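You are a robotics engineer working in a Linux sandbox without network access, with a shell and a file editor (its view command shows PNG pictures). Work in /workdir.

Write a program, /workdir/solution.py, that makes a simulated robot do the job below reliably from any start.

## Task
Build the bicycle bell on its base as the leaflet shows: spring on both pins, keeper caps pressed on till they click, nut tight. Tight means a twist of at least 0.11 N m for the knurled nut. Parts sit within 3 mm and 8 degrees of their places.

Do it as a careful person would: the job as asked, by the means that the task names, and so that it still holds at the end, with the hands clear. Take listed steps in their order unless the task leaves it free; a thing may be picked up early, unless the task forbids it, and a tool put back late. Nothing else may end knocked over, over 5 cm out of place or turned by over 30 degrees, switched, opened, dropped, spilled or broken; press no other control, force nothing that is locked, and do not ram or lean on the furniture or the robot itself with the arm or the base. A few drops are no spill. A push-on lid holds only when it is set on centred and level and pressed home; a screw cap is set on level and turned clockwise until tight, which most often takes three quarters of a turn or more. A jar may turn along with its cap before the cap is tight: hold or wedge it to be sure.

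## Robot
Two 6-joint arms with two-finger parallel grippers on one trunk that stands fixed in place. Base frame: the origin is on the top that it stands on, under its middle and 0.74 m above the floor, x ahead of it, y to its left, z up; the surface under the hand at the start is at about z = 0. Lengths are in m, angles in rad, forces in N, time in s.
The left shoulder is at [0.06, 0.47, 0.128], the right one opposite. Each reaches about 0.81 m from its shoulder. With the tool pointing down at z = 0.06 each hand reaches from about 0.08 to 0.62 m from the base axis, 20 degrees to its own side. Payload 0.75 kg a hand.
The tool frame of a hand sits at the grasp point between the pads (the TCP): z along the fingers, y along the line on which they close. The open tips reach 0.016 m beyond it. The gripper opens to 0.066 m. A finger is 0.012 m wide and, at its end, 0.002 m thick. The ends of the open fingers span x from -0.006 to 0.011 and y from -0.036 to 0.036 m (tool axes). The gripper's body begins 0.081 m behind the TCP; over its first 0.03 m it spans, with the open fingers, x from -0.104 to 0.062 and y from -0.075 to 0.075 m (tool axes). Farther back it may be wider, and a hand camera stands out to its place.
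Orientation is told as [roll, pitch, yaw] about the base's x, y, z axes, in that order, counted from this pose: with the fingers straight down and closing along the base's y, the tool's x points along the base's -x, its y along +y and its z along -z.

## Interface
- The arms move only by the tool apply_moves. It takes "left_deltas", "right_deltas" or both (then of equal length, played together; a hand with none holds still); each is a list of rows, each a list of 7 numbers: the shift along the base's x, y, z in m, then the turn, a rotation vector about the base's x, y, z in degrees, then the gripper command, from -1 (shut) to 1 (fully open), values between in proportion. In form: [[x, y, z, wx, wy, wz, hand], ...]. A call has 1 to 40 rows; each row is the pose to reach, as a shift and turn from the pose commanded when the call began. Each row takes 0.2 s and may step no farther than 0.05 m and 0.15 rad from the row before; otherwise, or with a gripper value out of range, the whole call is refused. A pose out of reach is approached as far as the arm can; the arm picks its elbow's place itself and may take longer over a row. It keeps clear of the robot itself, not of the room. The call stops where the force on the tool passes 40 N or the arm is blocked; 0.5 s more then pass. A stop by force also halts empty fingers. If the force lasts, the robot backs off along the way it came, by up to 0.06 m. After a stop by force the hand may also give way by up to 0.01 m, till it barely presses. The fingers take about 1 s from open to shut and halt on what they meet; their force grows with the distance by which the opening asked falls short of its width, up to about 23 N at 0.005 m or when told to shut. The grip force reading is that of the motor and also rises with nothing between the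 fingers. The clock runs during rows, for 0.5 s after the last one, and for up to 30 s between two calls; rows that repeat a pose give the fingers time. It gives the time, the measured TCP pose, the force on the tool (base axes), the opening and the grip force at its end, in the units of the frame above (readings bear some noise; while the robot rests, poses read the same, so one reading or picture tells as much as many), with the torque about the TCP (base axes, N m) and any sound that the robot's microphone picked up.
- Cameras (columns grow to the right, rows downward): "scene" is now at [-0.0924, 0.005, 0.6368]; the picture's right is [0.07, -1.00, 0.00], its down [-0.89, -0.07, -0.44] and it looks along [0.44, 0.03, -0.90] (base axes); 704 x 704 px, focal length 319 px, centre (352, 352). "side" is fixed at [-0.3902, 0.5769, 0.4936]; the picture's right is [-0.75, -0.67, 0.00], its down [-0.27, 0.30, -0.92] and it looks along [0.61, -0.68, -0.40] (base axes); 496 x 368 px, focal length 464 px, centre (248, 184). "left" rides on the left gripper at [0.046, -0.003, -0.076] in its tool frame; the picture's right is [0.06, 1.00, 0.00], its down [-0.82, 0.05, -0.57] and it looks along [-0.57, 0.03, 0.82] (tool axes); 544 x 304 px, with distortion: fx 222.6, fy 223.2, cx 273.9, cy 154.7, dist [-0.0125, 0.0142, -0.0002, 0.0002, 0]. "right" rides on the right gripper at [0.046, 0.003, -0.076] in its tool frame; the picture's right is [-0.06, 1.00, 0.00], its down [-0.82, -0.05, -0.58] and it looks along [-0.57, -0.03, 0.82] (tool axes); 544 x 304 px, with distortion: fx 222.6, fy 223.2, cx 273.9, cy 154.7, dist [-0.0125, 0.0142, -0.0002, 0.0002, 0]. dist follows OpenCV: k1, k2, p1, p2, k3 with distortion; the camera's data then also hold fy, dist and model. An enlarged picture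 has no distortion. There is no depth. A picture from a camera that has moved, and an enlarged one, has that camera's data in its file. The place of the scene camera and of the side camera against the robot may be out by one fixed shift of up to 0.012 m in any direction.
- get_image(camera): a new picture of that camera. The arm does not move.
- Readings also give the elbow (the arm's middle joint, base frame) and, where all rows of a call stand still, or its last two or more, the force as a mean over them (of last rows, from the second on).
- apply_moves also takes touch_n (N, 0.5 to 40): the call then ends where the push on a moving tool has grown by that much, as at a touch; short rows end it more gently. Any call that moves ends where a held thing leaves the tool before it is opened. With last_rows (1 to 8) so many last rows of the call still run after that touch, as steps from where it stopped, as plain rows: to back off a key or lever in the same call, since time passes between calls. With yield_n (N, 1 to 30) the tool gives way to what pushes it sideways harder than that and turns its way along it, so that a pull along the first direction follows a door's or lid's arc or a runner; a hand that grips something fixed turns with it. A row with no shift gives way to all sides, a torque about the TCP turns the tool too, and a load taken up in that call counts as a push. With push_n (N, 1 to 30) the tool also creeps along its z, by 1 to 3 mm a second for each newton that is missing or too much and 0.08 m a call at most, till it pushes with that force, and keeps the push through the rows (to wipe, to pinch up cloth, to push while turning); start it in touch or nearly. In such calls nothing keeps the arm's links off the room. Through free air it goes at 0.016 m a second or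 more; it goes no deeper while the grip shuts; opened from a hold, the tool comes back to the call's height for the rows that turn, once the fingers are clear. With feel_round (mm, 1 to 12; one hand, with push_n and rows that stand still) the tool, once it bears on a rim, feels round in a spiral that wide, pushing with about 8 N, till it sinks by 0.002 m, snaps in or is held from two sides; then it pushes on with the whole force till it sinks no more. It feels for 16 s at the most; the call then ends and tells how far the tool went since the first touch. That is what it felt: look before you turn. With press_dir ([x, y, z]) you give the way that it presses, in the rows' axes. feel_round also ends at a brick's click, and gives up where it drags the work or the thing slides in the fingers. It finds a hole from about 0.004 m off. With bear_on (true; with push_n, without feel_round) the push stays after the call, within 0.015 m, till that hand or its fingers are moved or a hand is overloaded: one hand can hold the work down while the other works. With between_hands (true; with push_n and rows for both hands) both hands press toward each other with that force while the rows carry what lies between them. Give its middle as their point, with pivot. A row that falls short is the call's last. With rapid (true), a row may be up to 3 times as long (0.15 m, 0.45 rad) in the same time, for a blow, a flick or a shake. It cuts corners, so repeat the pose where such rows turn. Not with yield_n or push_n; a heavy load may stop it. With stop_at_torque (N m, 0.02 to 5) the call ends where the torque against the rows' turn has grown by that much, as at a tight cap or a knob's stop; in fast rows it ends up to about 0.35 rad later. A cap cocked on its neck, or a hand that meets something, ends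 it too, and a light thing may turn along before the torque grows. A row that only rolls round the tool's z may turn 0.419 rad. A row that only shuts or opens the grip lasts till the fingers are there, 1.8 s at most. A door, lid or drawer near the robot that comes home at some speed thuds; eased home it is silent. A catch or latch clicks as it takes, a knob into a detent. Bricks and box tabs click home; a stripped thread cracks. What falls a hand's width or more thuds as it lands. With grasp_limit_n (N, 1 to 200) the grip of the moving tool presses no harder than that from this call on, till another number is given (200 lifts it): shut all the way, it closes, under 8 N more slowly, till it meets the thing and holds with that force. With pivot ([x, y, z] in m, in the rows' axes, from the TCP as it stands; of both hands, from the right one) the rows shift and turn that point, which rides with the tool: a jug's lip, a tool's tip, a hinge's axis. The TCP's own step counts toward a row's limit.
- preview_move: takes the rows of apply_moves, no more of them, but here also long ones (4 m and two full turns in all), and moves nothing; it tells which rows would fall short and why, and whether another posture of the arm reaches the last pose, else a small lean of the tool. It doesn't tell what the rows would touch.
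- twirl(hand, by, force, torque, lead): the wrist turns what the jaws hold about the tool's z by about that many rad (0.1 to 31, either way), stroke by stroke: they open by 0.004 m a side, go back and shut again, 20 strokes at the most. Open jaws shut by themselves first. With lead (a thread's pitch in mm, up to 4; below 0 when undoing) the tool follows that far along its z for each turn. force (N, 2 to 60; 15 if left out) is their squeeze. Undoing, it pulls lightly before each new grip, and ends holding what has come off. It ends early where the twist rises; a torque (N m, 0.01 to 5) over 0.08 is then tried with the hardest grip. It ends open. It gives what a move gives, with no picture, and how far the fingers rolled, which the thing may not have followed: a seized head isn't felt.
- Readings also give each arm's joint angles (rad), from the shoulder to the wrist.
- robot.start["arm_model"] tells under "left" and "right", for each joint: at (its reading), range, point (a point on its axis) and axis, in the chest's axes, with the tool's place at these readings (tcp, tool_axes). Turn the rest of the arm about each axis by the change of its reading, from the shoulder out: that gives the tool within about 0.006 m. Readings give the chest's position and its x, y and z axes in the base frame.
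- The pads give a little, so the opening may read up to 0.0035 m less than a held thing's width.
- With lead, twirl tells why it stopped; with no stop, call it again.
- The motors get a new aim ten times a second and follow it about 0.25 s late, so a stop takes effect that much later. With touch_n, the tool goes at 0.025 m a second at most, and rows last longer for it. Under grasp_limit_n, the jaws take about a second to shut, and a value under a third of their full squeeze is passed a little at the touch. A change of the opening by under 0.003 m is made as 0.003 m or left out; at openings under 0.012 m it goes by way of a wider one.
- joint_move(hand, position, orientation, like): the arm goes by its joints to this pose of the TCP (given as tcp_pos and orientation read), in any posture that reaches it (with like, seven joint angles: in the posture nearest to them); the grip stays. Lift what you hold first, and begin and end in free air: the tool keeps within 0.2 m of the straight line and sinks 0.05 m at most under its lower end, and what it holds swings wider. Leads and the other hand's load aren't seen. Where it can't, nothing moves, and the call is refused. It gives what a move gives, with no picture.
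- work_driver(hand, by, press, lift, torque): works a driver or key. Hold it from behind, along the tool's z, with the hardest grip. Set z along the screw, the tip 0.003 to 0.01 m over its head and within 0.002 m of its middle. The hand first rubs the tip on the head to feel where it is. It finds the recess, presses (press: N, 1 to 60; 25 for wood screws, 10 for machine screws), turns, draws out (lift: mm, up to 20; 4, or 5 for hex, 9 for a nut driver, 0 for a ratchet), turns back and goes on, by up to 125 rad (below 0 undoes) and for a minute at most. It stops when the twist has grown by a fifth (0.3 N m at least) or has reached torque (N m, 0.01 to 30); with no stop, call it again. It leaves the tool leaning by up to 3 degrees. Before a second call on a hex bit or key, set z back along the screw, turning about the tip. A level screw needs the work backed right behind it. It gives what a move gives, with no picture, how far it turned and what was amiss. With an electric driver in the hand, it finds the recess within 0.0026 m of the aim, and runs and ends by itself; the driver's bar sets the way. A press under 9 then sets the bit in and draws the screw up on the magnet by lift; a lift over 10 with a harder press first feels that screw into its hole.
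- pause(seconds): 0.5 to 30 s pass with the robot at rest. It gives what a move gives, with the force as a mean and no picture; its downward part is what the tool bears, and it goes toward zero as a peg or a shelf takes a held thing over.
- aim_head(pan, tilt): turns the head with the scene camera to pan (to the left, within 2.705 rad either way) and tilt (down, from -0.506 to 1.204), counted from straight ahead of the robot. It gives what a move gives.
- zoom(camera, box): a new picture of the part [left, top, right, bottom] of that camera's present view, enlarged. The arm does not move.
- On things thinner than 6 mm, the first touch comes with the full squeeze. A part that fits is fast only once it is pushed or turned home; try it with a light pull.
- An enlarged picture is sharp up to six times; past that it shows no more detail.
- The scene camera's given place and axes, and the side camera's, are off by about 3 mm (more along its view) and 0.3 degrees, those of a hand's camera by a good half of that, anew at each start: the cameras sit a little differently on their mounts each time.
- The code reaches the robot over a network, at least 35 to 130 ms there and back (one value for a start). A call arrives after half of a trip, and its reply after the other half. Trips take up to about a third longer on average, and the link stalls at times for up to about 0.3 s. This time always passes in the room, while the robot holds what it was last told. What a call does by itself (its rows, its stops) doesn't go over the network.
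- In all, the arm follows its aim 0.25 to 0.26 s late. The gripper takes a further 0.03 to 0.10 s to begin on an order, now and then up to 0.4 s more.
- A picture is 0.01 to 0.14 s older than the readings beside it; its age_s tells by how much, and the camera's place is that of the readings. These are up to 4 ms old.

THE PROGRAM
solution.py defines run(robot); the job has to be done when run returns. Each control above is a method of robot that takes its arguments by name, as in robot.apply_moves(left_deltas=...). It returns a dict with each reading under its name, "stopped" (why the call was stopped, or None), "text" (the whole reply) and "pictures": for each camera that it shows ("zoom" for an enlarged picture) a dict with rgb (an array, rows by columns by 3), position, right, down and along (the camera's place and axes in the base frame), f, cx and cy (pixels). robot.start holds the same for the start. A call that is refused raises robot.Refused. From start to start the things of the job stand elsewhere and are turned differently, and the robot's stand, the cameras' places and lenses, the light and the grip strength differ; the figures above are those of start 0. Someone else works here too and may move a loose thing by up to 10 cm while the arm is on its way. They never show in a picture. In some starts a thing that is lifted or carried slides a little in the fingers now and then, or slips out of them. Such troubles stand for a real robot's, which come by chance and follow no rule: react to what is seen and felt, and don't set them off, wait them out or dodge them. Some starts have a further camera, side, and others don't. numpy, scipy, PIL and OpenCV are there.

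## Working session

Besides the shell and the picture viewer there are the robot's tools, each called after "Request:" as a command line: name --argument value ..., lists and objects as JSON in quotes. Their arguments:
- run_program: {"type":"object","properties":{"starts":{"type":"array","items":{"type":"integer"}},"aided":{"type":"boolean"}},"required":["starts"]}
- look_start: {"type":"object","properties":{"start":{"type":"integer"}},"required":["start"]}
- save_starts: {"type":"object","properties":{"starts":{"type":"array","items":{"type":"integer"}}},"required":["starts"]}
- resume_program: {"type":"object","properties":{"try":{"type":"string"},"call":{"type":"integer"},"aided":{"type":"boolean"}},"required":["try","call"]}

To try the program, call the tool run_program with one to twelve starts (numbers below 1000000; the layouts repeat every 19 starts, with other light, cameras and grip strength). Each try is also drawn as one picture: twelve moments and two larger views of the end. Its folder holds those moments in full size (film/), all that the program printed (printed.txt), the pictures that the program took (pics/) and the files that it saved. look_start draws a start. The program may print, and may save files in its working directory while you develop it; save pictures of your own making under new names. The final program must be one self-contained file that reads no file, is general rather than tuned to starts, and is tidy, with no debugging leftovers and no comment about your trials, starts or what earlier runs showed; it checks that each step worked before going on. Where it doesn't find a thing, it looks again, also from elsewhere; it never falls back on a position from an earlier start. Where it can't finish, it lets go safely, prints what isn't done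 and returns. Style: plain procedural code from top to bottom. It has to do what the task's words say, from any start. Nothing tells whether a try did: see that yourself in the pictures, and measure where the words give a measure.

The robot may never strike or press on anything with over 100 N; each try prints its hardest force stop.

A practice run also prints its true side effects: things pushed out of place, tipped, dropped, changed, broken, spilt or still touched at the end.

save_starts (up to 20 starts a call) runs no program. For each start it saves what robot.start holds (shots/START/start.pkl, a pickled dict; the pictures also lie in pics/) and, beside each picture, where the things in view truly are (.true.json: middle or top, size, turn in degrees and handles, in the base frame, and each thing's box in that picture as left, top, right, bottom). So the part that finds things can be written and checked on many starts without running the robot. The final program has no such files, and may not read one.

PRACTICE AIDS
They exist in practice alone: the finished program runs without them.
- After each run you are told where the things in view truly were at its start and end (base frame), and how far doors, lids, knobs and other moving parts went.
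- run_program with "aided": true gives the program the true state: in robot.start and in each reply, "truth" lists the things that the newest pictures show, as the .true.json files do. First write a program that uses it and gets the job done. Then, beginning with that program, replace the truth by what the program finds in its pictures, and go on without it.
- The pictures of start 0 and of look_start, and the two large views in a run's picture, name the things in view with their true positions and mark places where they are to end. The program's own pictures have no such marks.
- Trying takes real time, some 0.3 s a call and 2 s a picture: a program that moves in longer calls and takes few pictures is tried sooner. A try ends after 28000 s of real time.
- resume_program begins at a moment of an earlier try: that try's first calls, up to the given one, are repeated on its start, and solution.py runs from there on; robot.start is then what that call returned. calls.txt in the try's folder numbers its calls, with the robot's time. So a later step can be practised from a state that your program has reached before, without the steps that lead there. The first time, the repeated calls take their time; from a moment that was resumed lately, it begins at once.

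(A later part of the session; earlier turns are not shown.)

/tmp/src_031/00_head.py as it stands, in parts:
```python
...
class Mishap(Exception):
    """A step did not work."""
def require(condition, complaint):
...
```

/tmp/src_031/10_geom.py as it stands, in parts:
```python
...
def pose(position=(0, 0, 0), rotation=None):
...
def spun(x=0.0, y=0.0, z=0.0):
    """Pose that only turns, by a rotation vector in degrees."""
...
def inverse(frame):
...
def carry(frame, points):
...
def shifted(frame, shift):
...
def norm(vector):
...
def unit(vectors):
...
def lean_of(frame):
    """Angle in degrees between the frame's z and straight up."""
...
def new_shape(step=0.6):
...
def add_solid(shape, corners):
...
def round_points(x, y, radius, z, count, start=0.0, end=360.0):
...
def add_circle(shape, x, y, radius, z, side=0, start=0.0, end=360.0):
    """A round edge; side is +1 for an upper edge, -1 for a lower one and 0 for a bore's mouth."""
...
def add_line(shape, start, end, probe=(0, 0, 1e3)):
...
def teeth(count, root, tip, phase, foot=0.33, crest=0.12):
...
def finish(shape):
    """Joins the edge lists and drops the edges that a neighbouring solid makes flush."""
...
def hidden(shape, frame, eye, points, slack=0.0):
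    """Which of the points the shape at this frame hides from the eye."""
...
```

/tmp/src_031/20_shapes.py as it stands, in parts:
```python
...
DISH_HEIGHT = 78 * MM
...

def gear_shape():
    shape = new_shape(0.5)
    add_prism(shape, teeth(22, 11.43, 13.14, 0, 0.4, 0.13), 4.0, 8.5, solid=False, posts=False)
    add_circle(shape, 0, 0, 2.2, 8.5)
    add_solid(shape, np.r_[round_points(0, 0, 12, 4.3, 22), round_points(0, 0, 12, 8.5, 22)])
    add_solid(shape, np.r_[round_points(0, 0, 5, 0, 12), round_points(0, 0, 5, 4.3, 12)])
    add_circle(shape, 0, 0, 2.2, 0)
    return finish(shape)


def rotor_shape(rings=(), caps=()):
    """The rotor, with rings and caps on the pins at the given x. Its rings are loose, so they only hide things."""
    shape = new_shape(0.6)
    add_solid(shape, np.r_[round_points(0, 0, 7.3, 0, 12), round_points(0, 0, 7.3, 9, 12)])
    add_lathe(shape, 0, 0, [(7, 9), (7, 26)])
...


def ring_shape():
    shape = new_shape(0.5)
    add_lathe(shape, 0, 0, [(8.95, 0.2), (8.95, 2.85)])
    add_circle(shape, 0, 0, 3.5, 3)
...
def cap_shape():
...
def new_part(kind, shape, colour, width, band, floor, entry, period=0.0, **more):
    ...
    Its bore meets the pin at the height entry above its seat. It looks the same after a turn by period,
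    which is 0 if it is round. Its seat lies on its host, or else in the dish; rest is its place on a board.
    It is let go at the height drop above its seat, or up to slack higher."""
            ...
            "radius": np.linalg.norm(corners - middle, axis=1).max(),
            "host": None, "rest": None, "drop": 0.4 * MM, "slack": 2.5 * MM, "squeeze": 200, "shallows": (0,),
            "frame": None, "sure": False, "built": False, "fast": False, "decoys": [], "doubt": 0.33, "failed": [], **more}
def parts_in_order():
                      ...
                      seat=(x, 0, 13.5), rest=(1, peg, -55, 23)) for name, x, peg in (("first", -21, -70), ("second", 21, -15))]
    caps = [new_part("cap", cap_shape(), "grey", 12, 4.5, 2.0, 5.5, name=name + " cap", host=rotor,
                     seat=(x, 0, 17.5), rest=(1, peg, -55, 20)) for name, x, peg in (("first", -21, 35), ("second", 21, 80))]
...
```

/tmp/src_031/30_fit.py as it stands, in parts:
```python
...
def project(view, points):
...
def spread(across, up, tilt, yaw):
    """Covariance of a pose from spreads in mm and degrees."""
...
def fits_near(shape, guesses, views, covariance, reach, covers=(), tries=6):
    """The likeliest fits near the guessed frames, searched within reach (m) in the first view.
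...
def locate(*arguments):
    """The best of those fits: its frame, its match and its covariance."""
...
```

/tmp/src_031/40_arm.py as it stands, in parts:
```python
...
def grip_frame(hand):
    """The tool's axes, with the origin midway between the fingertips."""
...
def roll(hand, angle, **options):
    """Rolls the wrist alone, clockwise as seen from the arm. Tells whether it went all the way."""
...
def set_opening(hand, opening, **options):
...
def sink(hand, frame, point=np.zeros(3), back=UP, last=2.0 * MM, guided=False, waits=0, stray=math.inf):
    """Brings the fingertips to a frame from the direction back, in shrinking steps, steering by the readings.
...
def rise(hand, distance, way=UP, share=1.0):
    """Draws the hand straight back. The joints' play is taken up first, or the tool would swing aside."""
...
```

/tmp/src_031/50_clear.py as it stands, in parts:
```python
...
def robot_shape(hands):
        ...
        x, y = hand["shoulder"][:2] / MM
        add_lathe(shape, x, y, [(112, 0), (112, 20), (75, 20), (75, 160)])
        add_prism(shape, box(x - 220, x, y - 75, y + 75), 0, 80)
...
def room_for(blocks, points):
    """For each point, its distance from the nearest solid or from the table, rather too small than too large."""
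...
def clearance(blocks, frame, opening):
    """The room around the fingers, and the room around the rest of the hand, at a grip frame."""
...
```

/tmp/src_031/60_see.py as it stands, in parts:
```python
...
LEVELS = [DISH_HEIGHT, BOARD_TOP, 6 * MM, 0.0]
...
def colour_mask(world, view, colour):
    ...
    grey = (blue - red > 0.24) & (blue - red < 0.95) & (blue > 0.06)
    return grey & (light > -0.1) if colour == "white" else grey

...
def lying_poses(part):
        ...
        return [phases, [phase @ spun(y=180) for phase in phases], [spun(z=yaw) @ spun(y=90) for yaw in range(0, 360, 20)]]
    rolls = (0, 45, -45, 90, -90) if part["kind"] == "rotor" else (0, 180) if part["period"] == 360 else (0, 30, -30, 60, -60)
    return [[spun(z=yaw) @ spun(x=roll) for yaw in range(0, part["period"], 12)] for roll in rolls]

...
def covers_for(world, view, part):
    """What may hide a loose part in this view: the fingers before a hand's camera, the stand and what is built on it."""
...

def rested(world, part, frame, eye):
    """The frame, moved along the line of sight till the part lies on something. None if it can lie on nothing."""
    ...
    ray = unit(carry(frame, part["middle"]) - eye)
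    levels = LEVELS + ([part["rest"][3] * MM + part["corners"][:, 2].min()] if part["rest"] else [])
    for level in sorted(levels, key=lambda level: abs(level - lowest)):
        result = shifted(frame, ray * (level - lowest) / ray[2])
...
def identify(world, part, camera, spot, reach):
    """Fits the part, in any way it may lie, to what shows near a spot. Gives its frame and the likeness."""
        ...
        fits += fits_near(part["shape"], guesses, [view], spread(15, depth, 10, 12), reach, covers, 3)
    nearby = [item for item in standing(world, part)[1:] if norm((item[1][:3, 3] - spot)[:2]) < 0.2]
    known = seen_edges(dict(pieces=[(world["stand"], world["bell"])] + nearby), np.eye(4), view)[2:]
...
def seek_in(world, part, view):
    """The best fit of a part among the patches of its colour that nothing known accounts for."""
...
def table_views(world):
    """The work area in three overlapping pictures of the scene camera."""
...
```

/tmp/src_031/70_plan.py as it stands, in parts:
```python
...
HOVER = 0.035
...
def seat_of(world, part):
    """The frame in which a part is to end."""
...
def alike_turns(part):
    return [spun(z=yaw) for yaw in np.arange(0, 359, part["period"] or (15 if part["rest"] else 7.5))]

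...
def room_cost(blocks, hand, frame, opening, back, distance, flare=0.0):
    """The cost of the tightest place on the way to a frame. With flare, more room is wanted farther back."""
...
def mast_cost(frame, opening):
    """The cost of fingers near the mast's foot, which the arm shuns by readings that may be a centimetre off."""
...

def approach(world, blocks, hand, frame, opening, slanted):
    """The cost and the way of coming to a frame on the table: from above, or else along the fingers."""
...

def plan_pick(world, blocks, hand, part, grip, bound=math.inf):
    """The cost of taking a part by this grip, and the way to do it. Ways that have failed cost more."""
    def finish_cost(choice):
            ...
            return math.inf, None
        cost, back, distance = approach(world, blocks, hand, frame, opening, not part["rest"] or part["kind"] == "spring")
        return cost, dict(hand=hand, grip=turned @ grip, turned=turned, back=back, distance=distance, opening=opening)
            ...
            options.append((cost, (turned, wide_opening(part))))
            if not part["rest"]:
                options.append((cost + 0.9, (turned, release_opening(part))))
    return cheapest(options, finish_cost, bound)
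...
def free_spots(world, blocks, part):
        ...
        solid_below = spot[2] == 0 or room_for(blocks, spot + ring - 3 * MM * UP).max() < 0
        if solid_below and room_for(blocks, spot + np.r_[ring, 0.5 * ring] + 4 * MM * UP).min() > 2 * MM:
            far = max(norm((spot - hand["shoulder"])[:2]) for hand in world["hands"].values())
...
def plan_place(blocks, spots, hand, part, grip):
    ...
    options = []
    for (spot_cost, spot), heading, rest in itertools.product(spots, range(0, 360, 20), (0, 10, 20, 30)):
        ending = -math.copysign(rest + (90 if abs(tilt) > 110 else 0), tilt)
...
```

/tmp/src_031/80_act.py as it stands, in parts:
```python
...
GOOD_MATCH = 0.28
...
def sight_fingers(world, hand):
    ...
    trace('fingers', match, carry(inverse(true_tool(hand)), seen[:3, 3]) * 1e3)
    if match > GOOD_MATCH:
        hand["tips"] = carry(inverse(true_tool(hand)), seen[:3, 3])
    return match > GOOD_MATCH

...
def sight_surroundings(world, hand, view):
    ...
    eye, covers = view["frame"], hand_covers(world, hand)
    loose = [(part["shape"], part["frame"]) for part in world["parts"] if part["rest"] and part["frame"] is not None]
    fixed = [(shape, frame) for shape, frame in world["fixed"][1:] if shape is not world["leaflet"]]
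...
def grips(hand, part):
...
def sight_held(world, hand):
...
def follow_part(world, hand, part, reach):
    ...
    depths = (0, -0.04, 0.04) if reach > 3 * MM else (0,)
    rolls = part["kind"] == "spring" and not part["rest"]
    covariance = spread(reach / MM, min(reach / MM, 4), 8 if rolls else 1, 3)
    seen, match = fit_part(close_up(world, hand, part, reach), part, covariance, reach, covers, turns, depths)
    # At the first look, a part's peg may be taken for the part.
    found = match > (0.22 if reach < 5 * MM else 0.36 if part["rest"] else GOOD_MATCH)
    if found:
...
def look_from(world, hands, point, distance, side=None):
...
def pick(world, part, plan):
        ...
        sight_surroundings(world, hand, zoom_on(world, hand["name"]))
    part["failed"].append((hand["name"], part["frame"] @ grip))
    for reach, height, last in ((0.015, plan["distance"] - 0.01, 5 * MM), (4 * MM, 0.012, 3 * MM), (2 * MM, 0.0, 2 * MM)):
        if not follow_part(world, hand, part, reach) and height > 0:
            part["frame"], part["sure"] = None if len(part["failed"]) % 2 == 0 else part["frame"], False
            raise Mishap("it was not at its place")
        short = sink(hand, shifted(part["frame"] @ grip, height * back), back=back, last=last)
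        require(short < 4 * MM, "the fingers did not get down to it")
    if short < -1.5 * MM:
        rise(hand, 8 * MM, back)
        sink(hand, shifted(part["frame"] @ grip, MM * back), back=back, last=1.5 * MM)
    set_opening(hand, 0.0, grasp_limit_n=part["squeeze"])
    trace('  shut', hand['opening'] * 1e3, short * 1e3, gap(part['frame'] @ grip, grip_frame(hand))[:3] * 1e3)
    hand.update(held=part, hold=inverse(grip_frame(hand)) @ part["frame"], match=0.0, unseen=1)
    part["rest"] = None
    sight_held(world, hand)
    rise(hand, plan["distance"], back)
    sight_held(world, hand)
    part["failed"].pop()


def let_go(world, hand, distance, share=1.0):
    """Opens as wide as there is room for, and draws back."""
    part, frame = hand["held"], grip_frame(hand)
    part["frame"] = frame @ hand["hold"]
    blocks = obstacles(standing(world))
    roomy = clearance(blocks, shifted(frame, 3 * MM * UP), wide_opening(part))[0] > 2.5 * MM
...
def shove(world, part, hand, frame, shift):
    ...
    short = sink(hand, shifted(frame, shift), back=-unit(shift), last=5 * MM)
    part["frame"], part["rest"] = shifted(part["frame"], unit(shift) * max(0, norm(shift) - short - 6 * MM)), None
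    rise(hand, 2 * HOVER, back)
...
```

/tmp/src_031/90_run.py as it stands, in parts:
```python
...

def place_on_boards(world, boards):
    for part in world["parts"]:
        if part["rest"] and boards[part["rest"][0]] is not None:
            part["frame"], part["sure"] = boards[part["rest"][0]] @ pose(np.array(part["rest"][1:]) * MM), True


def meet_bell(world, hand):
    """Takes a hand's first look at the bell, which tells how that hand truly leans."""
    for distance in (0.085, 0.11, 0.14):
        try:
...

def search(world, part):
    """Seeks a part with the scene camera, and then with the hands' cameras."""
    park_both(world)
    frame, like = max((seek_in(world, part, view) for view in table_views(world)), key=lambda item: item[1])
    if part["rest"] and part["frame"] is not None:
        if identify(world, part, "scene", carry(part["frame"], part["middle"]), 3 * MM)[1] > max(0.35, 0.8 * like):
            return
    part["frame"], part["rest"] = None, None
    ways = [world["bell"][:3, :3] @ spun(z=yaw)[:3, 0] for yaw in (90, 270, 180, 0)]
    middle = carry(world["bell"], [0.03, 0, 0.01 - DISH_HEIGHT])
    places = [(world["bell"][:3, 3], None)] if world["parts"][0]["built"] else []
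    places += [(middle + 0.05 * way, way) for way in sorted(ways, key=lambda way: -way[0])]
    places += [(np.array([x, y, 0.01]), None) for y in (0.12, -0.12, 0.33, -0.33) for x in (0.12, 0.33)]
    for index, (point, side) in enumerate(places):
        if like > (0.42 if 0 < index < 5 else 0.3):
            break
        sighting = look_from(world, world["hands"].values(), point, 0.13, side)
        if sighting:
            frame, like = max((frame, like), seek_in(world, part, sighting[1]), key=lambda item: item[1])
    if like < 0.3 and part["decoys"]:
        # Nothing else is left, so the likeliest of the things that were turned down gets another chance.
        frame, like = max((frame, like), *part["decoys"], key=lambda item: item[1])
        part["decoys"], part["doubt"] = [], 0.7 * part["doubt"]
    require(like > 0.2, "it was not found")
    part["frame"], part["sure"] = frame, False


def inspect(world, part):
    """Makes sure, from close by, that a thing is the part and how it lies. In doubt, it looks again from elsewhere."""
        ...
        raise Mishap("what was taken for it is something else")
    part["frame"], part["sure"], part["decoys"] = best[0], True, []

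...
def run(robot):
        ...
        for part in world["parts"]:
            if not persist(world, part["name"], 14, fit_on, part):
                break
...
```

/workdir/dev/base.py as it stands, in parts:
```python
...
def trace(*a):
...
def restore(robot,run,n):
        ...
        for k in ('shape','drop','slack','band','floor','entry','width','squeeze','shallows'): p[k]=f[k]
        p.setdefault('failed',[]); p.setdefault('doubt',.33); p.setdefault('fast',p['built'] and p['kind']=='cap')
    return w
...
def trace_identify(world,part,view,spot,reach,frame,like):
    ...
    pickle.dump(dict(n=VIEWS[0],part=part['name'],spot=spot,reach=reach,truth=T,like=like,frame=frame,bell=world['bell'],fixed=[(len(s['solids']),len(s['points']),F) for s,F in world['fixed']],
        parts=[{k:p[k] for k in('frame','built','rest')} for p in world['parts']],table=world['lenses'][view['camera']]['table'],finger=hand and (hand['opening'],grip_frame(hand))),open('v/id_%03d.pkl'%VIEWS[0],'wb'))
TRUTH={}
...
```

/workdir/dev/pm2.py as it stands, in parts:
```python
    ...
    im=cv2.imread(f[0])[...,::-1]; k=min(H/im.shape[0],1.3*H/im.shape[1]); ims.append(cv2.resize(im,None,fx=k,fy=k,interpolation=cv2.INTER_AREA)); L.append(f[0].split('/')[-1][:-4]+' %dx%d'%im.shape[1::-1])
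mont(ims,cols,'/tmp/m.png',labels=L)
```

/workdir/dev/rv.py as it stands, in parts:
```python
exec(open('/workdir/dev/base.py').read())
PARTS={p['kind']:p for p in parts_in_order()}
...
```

```bash
cd /workdir; cat > /tmp/e.py <<'E'
exec(open('/workdir/dev/ed.py').read())
# gear: the lower tooth outline is hidden from above
between('20_shapes.py','def gear_shape():','def rotor_shape','''def gear_shape():
    shape = new_shape(0.5)
    outline = teeth(22, 11.43, 13.14, 0, 0.4, 0.13)
    for z in (4.0, 8.5):
        for here, there in zip(outline, np.roll(outline, -1, 0)):
            add_line(shape, [*here, z], [*there, z])
    add_circle(shape, 0, 0, 2.2, 8.5)
    add_solid(shape, np.r_[round_points(0, 0, 13.1, 4.0, 22), round_points(0, 0, 13.1, 8.5, 22)])
    add_solid(shape, np.r_[round_points(0, 0, 5, 0, 12), round_points(0, 0, 5, 4.0, 12)])
    add_circle(shape, 0, 0, 2.2, 0)
    return finish(shape)


''')
sub('20_shapes.py','[(8.95, 0.2), (8.95, 2.85)]','[(8.9, 0.2), (8.9, 2.85)]')
sub('20_shapes.py','cap_shape(), "grey"','cap_shape(), "black"')
sub('20_shapes.py','"host": None, "rest": None,','"host": None, "rest": None, "peg": None, "pegged": "rest" in more,')
sub('20_shapes.py','rest is its place on a board.','rest tells of its peg on a board.')
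sub('50_clear.py','[(112, 0), (112, 20), (75, 20), (75, 160)]','[(118, 0), (118, 20), (90, 20), (90, 160)]')
sub('60_see.py','''    return grey & (light > -0.1) if colour == "white" else grey''','''    return grey & (light > -0.1) if colour == "white" else grey & (light < -0.45) if colour == "black" else grey''')
sub('60_see.py','''    rolls = (0, 45, -45, 90, -90) if part["kind"] == "rotor" else (0, 180) if part["period"] == 360 else (0, 30, -30, 60, -60)
    return [[spun(z=yaw) @ spun(x=roll) for yaw in range(0, part["period"], 12)] for roll in rolls]''',
'''    rolls = dict(rotor=(0, 45, -45, 90, -90, 180), lever=(0, 180), spring=(0, 30, -30, 60, -60))[part["kind"]]
    sides = [spun(x=roll) for roll in rolls] + [spun(y=pitch) for pitch in (28, -28) if part["kind"] == "rotor"]
    return [[spun(z=yaw) @ side for yaw in range(0, part["period"], 12)] for side in sides]''')
sub('60_see.py','''    levels = LEVELS + ([part["rest"][3] * MM + part["corners"][:, 2].min()] if part["rest"] else [])
    for level in sorted(levels, key=lambda level: abs(level - lowest)):''','''    if part["peg"] is not None and lean_of(frame) < 15:
        result = shifted(frame, ray * (part["peg"] - frame)[2, 3] / ray[2])
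        if on_peg(part, result):
            return result
    for level in sorted(LEVELS, key=lambda level: abs(level - lowest)):''')
sub('60_see.py','def rested(','''def on_peg(part, frame):
    return part["peg"] is not None and norm((frame - part["peg"])[:3, 3] * [1, 1, 2]) < 7 * MM and lean_of(frame) < 15


def rested(''')
sub('60_see.py','''    nearby = [item''','''    if part["peg"] is not None and norm((carry(part["peg"], part["middle"]) - spot)[:2]) < reach + 0.015:
        fits += fits_near(part["shape"], [part["peg"]], [view], spread(15, depth / 3, 2, 8), 0.012, covers, 2)
    nearby = [item''')
sub('70_plan.py','15 if part["rest"] else 7.5','15 if part["pegged"] else 7.5')
sub('70_plan.py','not part["rest"] or part["kind"] == "spring"','not part["pegged"] or part["kind"] == "spring"')
sub('70_plan.py','            if not part["rest"]:\n','            if not part["pegged"]:\n')
sub('80_act.py','if part["rest"] and part["frame"] is not None]','if part["pegged"] and part["frame"] is not None]')
sub('80_act.py','and not part["rest"]\n','and not part["pegged"]\n')
sub('80_act.py','0.36 if part["rest"] else','0.36 if part["pegged"] else')
sub('80_act.py','    if not part["rest"]:\n        sight_surr','    if not part["pegged"]:\n        sight_surr')
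sub('80_act.py','part["frame"], part["rest"] = shifted(part["frame"], unit(shift) * max(0, norm(shift) - short - 6 * MM)), None','part["frame"], part["pegged"] = shifted(part["frame"], unit(shift) * max(0, norm(shift) - short - 6 * MM)), False')
between('80_act.py','''    part["failed"].append((hand["name"]''','def let_go','''    part["failed"].append((hand["name"], part["frame"] @ grip))
    part["sure"] = False
    for reach, height, last in ((0.015, plan["distance"] - 0.01, 5 * MM), (4 * MM, 0.012, 3 * MM), (2 * MM, 0.0, 2 * MM)):
        if not follow_part(world, hand, part, reach) and height > 0:
            part["frame"] = None if len(part["failed"]) % 2 == 0 else part["frame"]
            raise Mishap("it was not at its place")
        goal = shifted(part["frame"] @ grip, height * back)
        sink(hand, goal, back=back, last=last)
        short = (grip_frame(hand) - goal)[:3, 3] @ back
        require(short < 4.5 * MM, "the fingers did not get down to it")
    if short < -1.5 * MM:
        rise(hand, 8 * MM, back)
        sink(hand, shifted(goal, MM * back), back=back, last=1.5 * MM)
    set_opening(hand, 0.0, grasp_limit_n=part["squeeze"])
    trace('  shut', hand['opening'] * 1e3, short * 1e3, gap(part['frame'] @ grip, grip_frame(hand))[:3] * 1e3)
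    require(grips(hand, part), "the fingers missed it")
    hand.update(held=part, hold=inverse(grip_frame(hand)) @ part["frame"], match=0.0, unseen=1)
    part["pegged"] = False
    sight_held(world, hand)
    rise(hand, plan["distance"], back)
    sight_held(world, hand)
    part["failed"].pop()


''')
sub('80_act.py','''    if match > GOOD_MATCH:
        part["frame"] = seen
        for rider''','''    # Depth is the least sure, and only the spring can lie a little lower than its seat.
    ray, sunk = seen[:3, 3] - view["frame"][:3, 3], (seat_of(world, part) - seen)[2, 3]
    if 0 < sunk < 6 * MM and part["kind"] != "spring":
        seen = shifted(seen, ray * sunk / ray[2])
    if match > GOOD_MATCH:
        part["frame"] = seen
        for rider''')
# approach: the part has to show in the picture
between('70_plan.py','def approach(','def plan_pick','''def shows(world, hand, frame, spot):
    """Whether a spot on the table shows in the hand's camera when the fingertips are at this frame."""
    lens = world["lenses"][hand["name"]]
    eye = frame @ pose(-hand["tips"]) @ lens["mount"]
    pixel = project(dict(lens, frame=eye), spot)
    return ((pixel > 20) & (pixel < lens["size"] - 20)).all() and (
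        spot[2] > DISH_HEIGHT or not hidden(world["stand"], world["bell"], eye[:3, 3], spot[None], 4 * MM)[0])


def approach(world, blocks, hand, frame, opening, slanted):
    """The cost and the way of coming to a frame on the table: from above, or else along the fingers."""
    if clearance(blocks, frame, opening)[0] > 0.1 * MM:
        ways = [(0.0, UP, HOVER), (0.5, -frame[:3, 2], 2 * HOVER)]
        for extra, back, distance in ways[:2 if slanted else 1]:
            # The hand arrives some millimetres off its aim, so it starts from where there is room for that.
            while distance < 0.11 and min(clearance(blocks, shifted(frame, (distance + 0.02) * back), opening)) < 0.012:
                distance += 0.015
            if all(shows(world, hand, shifted(frame, step * back), frame[:3, 3] + 6 * MM * UP) for step in (0.01, distance + 0.02)):
                cost = room_cost(blocks, hand, frame, opening, back, distance, 0.05)
                if cost < math.inf:
                    return cost + extra + mast_cost(frame, opening), back, distance
    return math.inf, None, None


''')
sub('70_plan.py','''        if solid_below and room_for(blocks, spot + np.r_[ring, 0.5 * ring] + 4 * MM * UP).min() > 2 * MM:''',
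'''        higher = blocks["points"][(blocks["points"][:, 2] > spot[2] + MM) & (blocks["points"][:, 2] < 0.05)]
        if solid_below and room_for(blocks, spot[None] + 4 * MM * UP)[0] > 0 and (
                np.linalg.norm((higher - spot)[:, :2], axis=1).min() > part["radius"] + 0.015):''')
sub('70_plan.py','''    for (spot_cost, spot), heading, rest in itertools.product(spots, range(0, 360, 20), (0, 10, 20, 30)):''',
'''    leans = (0,) if part["kind"] == "rotor" and abs(tilt) < 110 else (0, 10, 20, 30)
    for (spot_cost, spot), heading, rest in itertools.product(spots, range(0, 360, 20), leans):''')
between('90_run.py','def place_on_boards','def meet_bell','''def place_on_boards(world, boards):
    for part in world["parts"]:
        if part["rest"] and boards[part["rest"][0]] is not None:
            part["peg"] = boards[part["rest"][0]] @ pose(np.array(part["rest"][1:]) * MM)
            if part["pegged"]:
                part["frame"], part["sure"] = part["peg"], True


''')
between('90_run.py','def search(','def inspect','''def search(world, part):
    """Seeks a part with the scene camera, and then with the hands' cameras."""
    park_both(world)
    part["frame"] = None
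    frame, like = max((seek_in(world, part, view) for view in table_views(world)), key=lambda item: item[1])
    ways = [world["bell"][:3, :3] @ spun(z=yaw)[:3, 0] for yaw in (90, 270, 180, 0)]
    middle = carry(world["bell"], [0.03, 0, 0.01 - DISH_HEIGHT])
    places = [(part["peg"][:3, 3], None, 0.45)] if part["pegged"] and part["peg"] is not None else []
    places += [(world["bell"][:3, 3], None, 0.45)] if world["parts"][0]["built"] else []
    places += [(middle + 0.05 * way, way, 0.45) for way in sorted(ways, key=lambda way: -way[0])]
    places += [(np.array([x, y, 0.01]), None, 0.3) for y in (0.12, -0.12, 0.33, -0.33) for x in (0.12, 0.33)]
    for point, side, enough in places:
        if like > enough:
            break
        sighting = look_from(world, world["hands"].values(), point, 0.13, side)
        if sighting:
            frame, like = max((frame, like), seek_in(world, part, sighting[1]), key=lambda item: item[1])
    if like < 0.3 and part["decoys"]:
        # Nothing else is left, so the likeliest of the things that were turned down gets another chance.
        frame, like = max((frame, like), *part["decoys"], key=lambda item: item[1])
        part["decoys"], part["doubt"] = [], 0.7 * part["doubt"]
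    require(like > 0.2, "it was not found")
    part["frame"], part["sure"] = frame, False


''')
sub('90_run.py','''    part["frame"], part["sure"], part["decoys"] = best[0], True, []''','''    part.update(frame=best[0], sure=True, pegged=on_peg(part, best[0]), decoys=[])''')
sub('90_run.py','persist(world, part["name"], 14, fit_on','persist(world, part["name"], 24, fit_on')
E
python /tmp/e.py; grep -n '"rest"' src/*.py | cut -c1-150
python - <<'E'
import re
s=open('/workdir/dev/base.py').read()
s=s.replace("for k in('frame','built','rest')}","for k in('frame','built','rest','pegged')}")
s=s.replace("        p.setdefault('failed',[]);","        p['colour']=f['colour']; p.setdefault('pegged',bool(p['rest'])); p['rest']=f['rest']; F=[F for sh,F in w['fixed'] if f['rest'] and sh is w['boards'][f['rest'][0]]]; p.setdefault('peg',F[0]@pose(np.array(f['rest'][1:])*MM) if F else None)\n        p.setdefault('failed',[]);")
open('/workdir/dev/base.py','w').write(s)
E
cat > /tmp/t.py <<'E'
exec(open('/workdir/dev/rv.py').read())
for run,i,op in (('031_start9',50,.035),('031_start9',51,.035),('031_start9',52,.035),('031_start9',139,.035),('031_start9',140,.0224),('031_start9',147,.0224)):
    v,F,c=loadv(run,i,op); g=PARTS['gear']
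    s,m,_=locate(g['shape'],[F[0]],[v],spread(4,4,1,3),4*MM,c); print(i,round(m,2),gap(F[0],s)*DEG)
import re
for run in ('031_start10','031_start3','031_start2','031_start13'):
    for f in sorted(glob.glob('/workdir/runs/%s/v/*_gear.jpg'%run)):
        i=int(f.split('/')[-1][:3]); v,F,c=loadv(run,i,.0224 if 0 else None); s,m,_=locate(PARTS['gear']['shape'],[F[0]],[v],spread(4,4,1,3),4*MM,c); print(run,i,round(m,2),gap(F[0],s)[:3]*1e3,end='; ')
    print()
E
python /tmp/t.py
```

```text
src/20_shapes.py:232:            "host": None, "rest": None, "peg": None, "pegged": "rest" in more, "drop": 0.4 * MM, "slack": 2.5 * MM, "squeeze": 20
src/90_run.py:55:        if part["rest"] and boards[part["rest"][0]] is not None:
src/90_run.py:56:            part["peg"] = boards[part["rest"][0]] @ pose(np.array(part["rest"][1:]) * MM)
50 0.63 [ 0.023 -0.005 -1.733  0.002 -0.042  0.004]
51 0.59 [-0.005 -0.016 -1.886 -0.003  0.196  0.012]
52 0.56 [-0.038  0.038 -2.438  0.047 -0.098 -0.017]
139 0.57 [-0.041 -0.065 -2.281  0.039  0.001 -0.008]
140 0.56 [-0.047  0.026  0.674  0.235  0.31  -0.018]
147 0.49 [ 0.036 -0.022  0.997 -0.702 -0.698 -0.012]
031_start10 62 0.59 [-0.12   0.149  0.909]; 031_start10 63 0.52 [-0.034  0.034  0.519]; 031_start10 64 0.49 [-0.017  0.021  0.37 ]; 031_start10 65 0.39 [-0.089  0.107  0.503]; 031_start10 66 0.33 [-0.074  0.107  0.406]; 031_start10 67 0.39 [-0.146 -0.029  0.559]; 031_start10 70 0.4 [-0.179 -0.034  0.581]; 031_start10 72 0.39 [-0.253 -0.041  0.664]; 031_start10 76 0.54 [-0.247 -0.073  1.408]; 031_start10 77 0.54 [-0.269 -0.081  1.478]; 
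031_start3 50 0.55 [0.165 0.328 1.461]; 031_start3 51 0.51 [0.223 0.352 1.246]; 031_start3 52 0.45 [0.14  0.246 0.872]; 031_start3 53 0.44 [0.25  0.506 1.163]; 031_start3 54 0.41 [0.319 0.652 1.377]; 031_start3 55 0.34 [0.15  0.042 0.414]; 031_start3 58 0.36 [0.387 0.04  0.86 ]; 031_start3 60 0.36 [0.125 0.009 0.418]; 031_start3 64 0.53 [0.242 0.034 1.372]; 031_start3 65 0.53 [0.288 0.046 1.51 ]; 
031_start2 50 0.56 [-0.259 -0.049  1.36 ]; 031_start2 51 0.53 [-0.052  0.014  1.135]; 031_start2 52 0.5 [ 0.013 -0.005  0.808]; 031_start2 53 0.44 [-0.071  0.006  0.89 ]; 031_start2 54 0.48 [-0.12   0.015  0.873]; 031_start2 55 0.45 [-0.043  0.024  0.753]; 031_start2 58 0.45 [-0.067  0.014  0.824]; 031_start2 60 0.46 [-0.323 -0.007  1.245]; 031_start2 64 0.54 [-0.44   0.012  2.574]; 031_start2 65 0.49 [ 0.122 -0.014 -1.655]; 
031_start13 51 0.52 [ 0.37  -0.193  1.267]; 031_start13 52 0.48 [ 0.537 -0.145  1.011]; 031_start13 53 0.45 [ 0.264 -0.073  0.489]; 031_start13 54 0.35 [ 0.488 -0.133  0.687]; 031_start13 55 0.34 [ 0.348 -0.103  0.509]; 031_start13 56 0.36 [ 0.447 -0.074  0.606]; 031_start13 59 0.33 [ 0.19  -0.026  0.323]; 031_start13 61 0.36 [ 0.143 -0.023  0.253]; 031_start13 65 0.51 [ 0.76  -0.067  1.98 ]; 031_start13 66 0.51 [ 0.746 -0.063  1.948]; 
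```

```bash
cd /workdir; grep -h "  off gear" runs/031_start*/dbg.txt | cut -c1-60 | paste -sd' '; cat > /tmp/t.py <<'E'
exec(open('/workdir/dev/rv.py').read())
def gs(root,tip,foot,crest):
    shape = new_shape(0.5)
    outline = teeth(22, root, tip, 0, foot, crest)
    for z in (4.0, 8.5):
        for here, there in zip(outline, np.roll(outline, -1, 0)):
            add_line(shape, [*here, z], [*there, z])
    add_circle(shape, 0, 0, 2.2, 8.5)
    add_solid(shape, np.r_[round_points(0, 0, tip-.04, 4.0, 22), round_points(0, 0, tip-.04, 8.5, 22)])
    return finish(shape)
C=[loadv(r,i) for r,i in (('031_start10',76),('031_start3',64),('031_start2',64),('031_start13',65),('031_start9',52),('031_start10',64),('031_start3',52))]
for p in ((11.43,13.14,.4,.13),(11.55,13.3,.4,.13),(11.6,13.4,.4,.13),(11.5,13.4,.4,.13),(11.6,13.3,.4,.13),(11.55,13.3,.35,.13),(11.55,13.3,.4,.1),(11.55,13.3,.4,.16),(11.55,13.3,.35,.16),(11.4,13.3,.4,.16)):
    g=gs(*p); R=[locate(g,[F[0]],[v],spread(4,4,1,3),2*MM,c) for v,F,c in C]
    print(p,np.round([r[1] for r in R],2),np.round([r[0][2,3]*1e3 for r in R],1))
E
python /tmp/t.py
```

```text
  off gear [ 0.29 -0.1  -0.06] 0 0.23   off gear [-0.21  0.1  -0.56] 0 0.06   off gear [ 0.13 -0.28  0.06] 0 0.23   off gear [-0.27  0.19 -0.02] 0 1.61   off gear [ 0.18 -0.23 -0.02] 0 0.1   off gear [-0.33  0.02 -0.26] 0 0.16   off gear [ 0.13 -0.15 -0.03] 0 0.27   off gear [0.1  0.14 0.02] 0 0.79
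(11.43, 13.14, 0.4, 0.13) [0.54 0.53 0.54 0.51 0.56 0.49 0.45] [79.3 79.2 80.6 80.  21.  23.8 23.6]
(11.55, 13.3, 0.4, 0.13) [0.54 0.53 0.52 0.53 0.54 0.47 0.44] [78.1 78.1 79.  79.  19.9 22.7 22.7]
(11.6, 13.4, 0.4, 0.13) [0.54 0.54 0.52 0.51 0.54 0.44 0.45] [78.  78.1 78.2 78.6 19.3 22.2 22.7]
(11.5, 13.4, 0.4, 0.13) [0.5  0.5  0.48 0.48 0.5  0.36 0.4 ] [79.1 79.1 79.3 79.5 20.1 22.  23.6]
(11.6, 13.3, 0.4, 0.13) [0.56 0.55 0.55 0.52 0.59 0.52 0.48] [77.  76.9 78.  77.3 19.1 22.5 22.1]
(11.55, 13.3, 0.35, 0.13) [0.31 0.32 0.36 0.3  0.36 0.33 0.29] [76.8 75.7 81.1 76.3 21.2 22.6 21.4]
(11.55, 13.3, 0.4, 0.1) [0.57 0.56 0.56 0.54 0.59 0.52 0.5 ] [79.2 79.3 79.3 79.7 20.1 24.  23.5]
(11.55, 13.3, 0.4, 0.16) [0.47 0.48 0.45 0.46 0.49 0.45 0.42] [76.3 75.8 76.2 76.1 18.1 22.1 21.4]
(11.55, 13.3, 0.35, 0.16) [0.35 0.39 0.32 0.36 0.35 0.36 0.34] [75.7 75.4 75.7 75.8 17.8 21.9 21.3]
(11.4, 13.3, 0.4, 0.16) [0.42 0.42 0.39 0.42 0.43 0.4  0.38] [75.6 75.4 75.6 75.8 17.7 21.9 21.3]
```

```bash
cd /workdir; sed -i 's/^for p in .*/for p in ((11.6,13.3,.4,.1),(11.65,13.35,.4,.1),(11.7,13.3,.4,.1),(11.7,13.4,.4,.09),(11.6,13.3,.43,.1),(11.6,13.35,.42,.09),(11.7,13.35,.37,.1),(11.65,13.3,.4,.11),(11.75,13.35,.38,.09)):/' /tmp/t.py; python /tmp/t.py
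```

```text
(11.6, 13.3, 0.4, 0.1) [0.57 0.57 0.56 0.54 0.61 0.52 0.51] [78.1 78.6 78.7 79.1 19.7 23.4 23.2]
(11.65, 13.35, 0.4, 0.1) [0.56 0.57 0.55 0.54 0.61 0.52 0.51] [77.3 77.9 78.1 78.5 19.3 22.9 22.7]
(11.7, 13.3, 0.4, 0.1) [0.61 0.58 0.57 0.55 0.64 0.58 0.52] [76.6 76.5 77.  77.  18.6 22.6 22. ]
(11.7, 13.4, 0.4, 0.09) [0.56 0.55 0.54 0.52 0.58 0.52 0.49] [77.3 77.5 77.7 78.1 19.  22.9 22.5]
(11.6, 13.3, 0.43, 0.1) [0.63 0.62 0.61 0.57 0.71 0.61 0.57] [76.7 76.7 77.3 77.2 18.9 22.6 22.2]
(11.6, 13.35, 0.42, 0.09) [0.61 0.59 0.59 0.56 0.64 0.57 0.55] [78.1 78.4 78.4 78.8 19.4 23.5 22.9]
(11.7, 13.35, 0.37, 0.1) [0.45 0.45 0.44 0.44 0.48 0.41 0.41] [77.3 78.2 79.  79.1 20.  22.7 23.1]
(11.65, 13.3, 0.4, 0.11) [0.6  0.58 0.58 0.54 0.67 0.57 0.52] [76.9 76.9 77.5 77.4 18.9 22.6 22.2]
(11.75, 13.35, 0.38, 0.09) [0.44 0.45 0.45 0.43 0.5  0.43 0.41] [76.5 76.9 78.2 77.6 19.5 22.5 22.5]
```

```bash
cd /workdir; sed -i 's/^for p in .*/for p in ((11.5,13.2,.43,.1),(11.45,13.2,.45,.09),(11.4,13.2,.46,.1),(11.5,13.15,.44,.09),(11.55,13.2,.43,.08),(11.4,13.15,.48,.08)):/' /tmp/t.py; python /tmp/t.py
```

```text
(11.5, 13.2, 0.43, 0.1) [0.62 0.61 0.61 0.57 0.7  0.6  0.57] [78.  78.  78.8 78.5 19.8 23.4 23. ]
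(11.45, 13.2, 0.45, 0.09) [0.61 0.6  0.61 0.58 0.67 0.57 0.57] [78.2 78.6 79.3 79.1 20.1 23.5 23.4]
(11.4, 13.2, 0.46, 0.1) [0.6  0.58 0.59 0.54 0.66 0.56 0.52] [77.8 77.7 78.3 78.1 19.7 23.2 22.7]
(11.5, 13.15, 0.44, 0.09) [0.66 0.64 0.63 0.61 0.71 0.64 0.59] [78.3 78.3 78.6 78.6 19.8 23.6 23.1]
(11.55, 13.2, 0.43, 0.08) [0.61 0.58 0.55 0.55 0.63 0.57 0.55] [78.  78.2 78.7 78.6 19.8 23.5 23.2]
(11.4, 13.15, 0.48, 0.08) [0.63 0.61 0.6  0.59 0.65 0.58 0.54] [78.4 78.4 78.9 78.7 20.  23.6 23.2]
```

```bash
cd /workdir; sed -i 's/teeth(22, 11.43, 13.14, 0, 0.4, 0.13)/teeth(22, 11.53, 13.17, 0, 0.44, 0.09)/' src/20_shapes.py; cat > dev/idc.py <<'E'
# cache the candidate fits of identify cases: python dev/idc.py K N 'glob'
exec(open('/workdir/dev/idt.py').read())
import collections
K,N=int(sys.argv[1]),int(sys.argv[2]); seen=collections.Counter(); F=[]
for f in sorted(glob.glob(sys.argv[3])):
    r=pickle.load(open(f,'rb')); p=[p for p in PARTS if p['name']==r['part']][0]; key=(f.split('/')[1],p['kind'],verdict(p,r['frame'],r),tuple(np.round(r['spot'][:2]/.02)),bool(r['finger']))
    seen[key]+=1
    if seen[key]<=(3 if r['finger'] else 1) and not (p['kind'] in('dome','rotor') and key[2]=='good' and not r['finger']): F.append(f)
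_fn=fits_near
for f in F[K::N]:
    w,p,v,r=case(f); zoom_on=lambda *a:v; ALL=[]
    def fits_near(*a):
        x=_fn(*a); ALL.extend(x); return x
    t=time.time(); fr,like=identify(w,p,v['camera'],r['spot'],r['reach'])
    pickle.dump(ALL,open(f.replace('id_','fit_'),'wb'))
    print(f[5:-4].replace('/v/id','').replace('start',''),p['kind'],v['camera'],verdict(p,r['frame'],r),'%.2f'%r['like'],'->',verdict(p,fr,r),'%.2f'%like,'%.0fs'%(time.time()-t),flush=True)
E
(OMP_NUM_THREADS=1 python dev/idc.py 0 2 'runs/031*/v/id_*.pkl' > /tmp/a0.txt 2>&1 &  OMP_NUM_THREADS=1 python dev/idc.py 1 2 'runs/031*/v/id_*.pkl' > /tmp/a1.txt 2>&1; wait); sort -k2,2 -k4,4 /tmp/a0.txt /tmp/a1.txt | awk '{if(($4!="good"||$7!="good")&&($5>.2||$8>.2)) print}' | cut -c5- | paste -sd';'; cat /tmp/a?.txt | wc -l
```

```text
12_184 cap right false 0.33 -> false 0.20 0s;12_188 cap right false 0.03 -> good 0.44 0s;12_201 cap right false 0.36 -> false 0.22 0s;12_219 cap right false 0.21 -> false 0.21 0s;12_242 cap right false 0.22 -> false 0.15 0s;12_246 cap right false 0.05 -> good 0.45 0s;12_260 cap right false 0.31 -> false 0.21 0s;12_285 cap right false 0.25 -> false 0.25 0s;12_183 cap right posed 0.74 -> posed 0.74 0s;12_186 cap right posed 0.03 -> good 0.45 0s;12_239 cap right posed 0.76 -> posed 0.77 0s;9_005 dome scene posed 0.30 -> posed 0.30 0s;9_058 gear right false 0.42 -> good 0.44 0s;9_062 gear left false 0.07 -> good 0.72 0s;9_067 gear scene false 0.20 -> false 0.25 0s;9_053 gear scene posed 0.22 -> good 0.72 0s;9_060 gear left posed 0.09 -> good 0.74 0s;9_073 gear left posed 0.43 -> posed 0.55 0s;9_086 gear left posed 0.43 -> posed 0.54 0s;9_101 gear left posed 0.43 -> posed 0.53 0s;8_034 lever right posed 0.49 -> good 0.56 1s;10_010 nut scene false 0.22 -> false 0.22 0s;14_015 nut right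 false 0.25 -> false 0.25 0s;14_020 nut right false 0.42 -> false 0.42 0s;14_230 nut left false 0.44 -> false 0.44 0s;14_234 nut left false 0.31 -> false 0.04 0s;13_068 rotor left good 0.74 -> posed 0.75 2s;3_067 rotor left good 0.62 -> posed 0.64 2s;8_090 rotor right good 0.68 -> posed 0.68 2s;9_269 rotor left good 0.69 -> posed 0.71 2s;9_195 rotor left posed 0.21 -> good 0.31 2s;9_203 rotor right posed 0.27 -> good 0.58 2s;9_213 rotor left posed 0.20 -> good 0.56 2s;9_215 rotor left posed 0.20 -> good 0.55 2s;9_236 rotor scene posed 0.19 -> good 0.52 2s;9_245 rotor left posed 0.22 -> good 0.61 2s
115
```

```bash
cd /workdir; cat > dev/idv.py <<'E'
# python dev/idv.py 031_start13:68 ... : identify again from cached fits, montage
exec(open('/workdir/dev/idt.py').read())
ims=[]
for a in sys.argv[1:]:
    run,i=a.split(':'); f='runs/%s/v/id_%03d.pkl'%(run,int(i)); w,p,v,r=case(f); zoom_on=lambda *a:v
    fr,like=identify(w,p,v['camera'],r['spot'],r['reach']); t=min(r['truth'],key=lambda t:norm(np.array(t['centre'])-carry(fr,p['middle'])),default=None)
    print(a,p['kind'],carry(fr,p['middle'])*1e3,round(lean_of(fr)),round(like,2),t and (t['centre'],t['tilt']),p['peg'] is not None and p['peg'][:3,3]*1e3)
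    im=overlay(v,[(p['shape'],fr)],covers_for(w,v,p)); c=project(v,carry(fr,p['middle']))*2; s=int(min(im.shape[0],max(200,3.2*p['radius']*v['f']*2/norm(fr[:3,3]-v['frame'][:3,3]))))
    x,y=(int(np.clip(c[k]-s/2,0,im.shape[1-k]-s)) for k in (0,1)); im=cv2.resize(im[y:y+s,x:x+s],(320,320),interpolation=cv2.INTER_AREA)
    cv2.putText(im,'%s %.2f'%(a[4:],like),(3,14),0,.5,(0,255,0)); ims.append(im)
while len(ims)%4: ims.append(ims[0]*0)
cv2.imwrite('/tmp/m.png',np.vstack([np.hstack(ims[i:i+4]) for i in range(0,len(ims),4)])[...,::-1])
E
python dev/idv.py 031_start13:68 031_start3:67 031_start8:90 031_start9:269 031_start9:73 031_start9:195 031_start12:186 031_start14:276
```

```text
031_start13:68 rotor [308.707  36.658  13.374] 177 0.75 ([0.312, 0.038, 0.013], 0) False
031_start3:67 rotor [314.199 -10.927  13.188] 178 0.64 ([0.311, -0.015, 0.013], 0) False
031_start8:90 rotor [313.364 -89.893  27.281] 178 0.68 ([0.312, -0.09, 0.027], 0) False
031_start9:269 rotor [204.401  67.878  27.46 ] 176 0.71 ([0.205, 0.066, 0.027], 0) False
031_start9:73 gear [190.359 191.296  18.335] 1 0.55 ([0.192, 0.192, 0.027], 0) [221.975  48.485  23.   ]
031_start9:195 rotor [230.869  46.59   33.498] 38 0.31 ([0.232, 0.045, 0.033], 38) False
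031_start12:186 cap [ 126.549 -339.559   24.   ] 0 0.45 ([0.129, -0.347, 0.024], 0) [ 126.748 -339.191   20.   ]
031_start14:276 nut [411.299 -95.469   8.192] 87 0.53 ([0.41, -0.09, 0.008], 90) False
```

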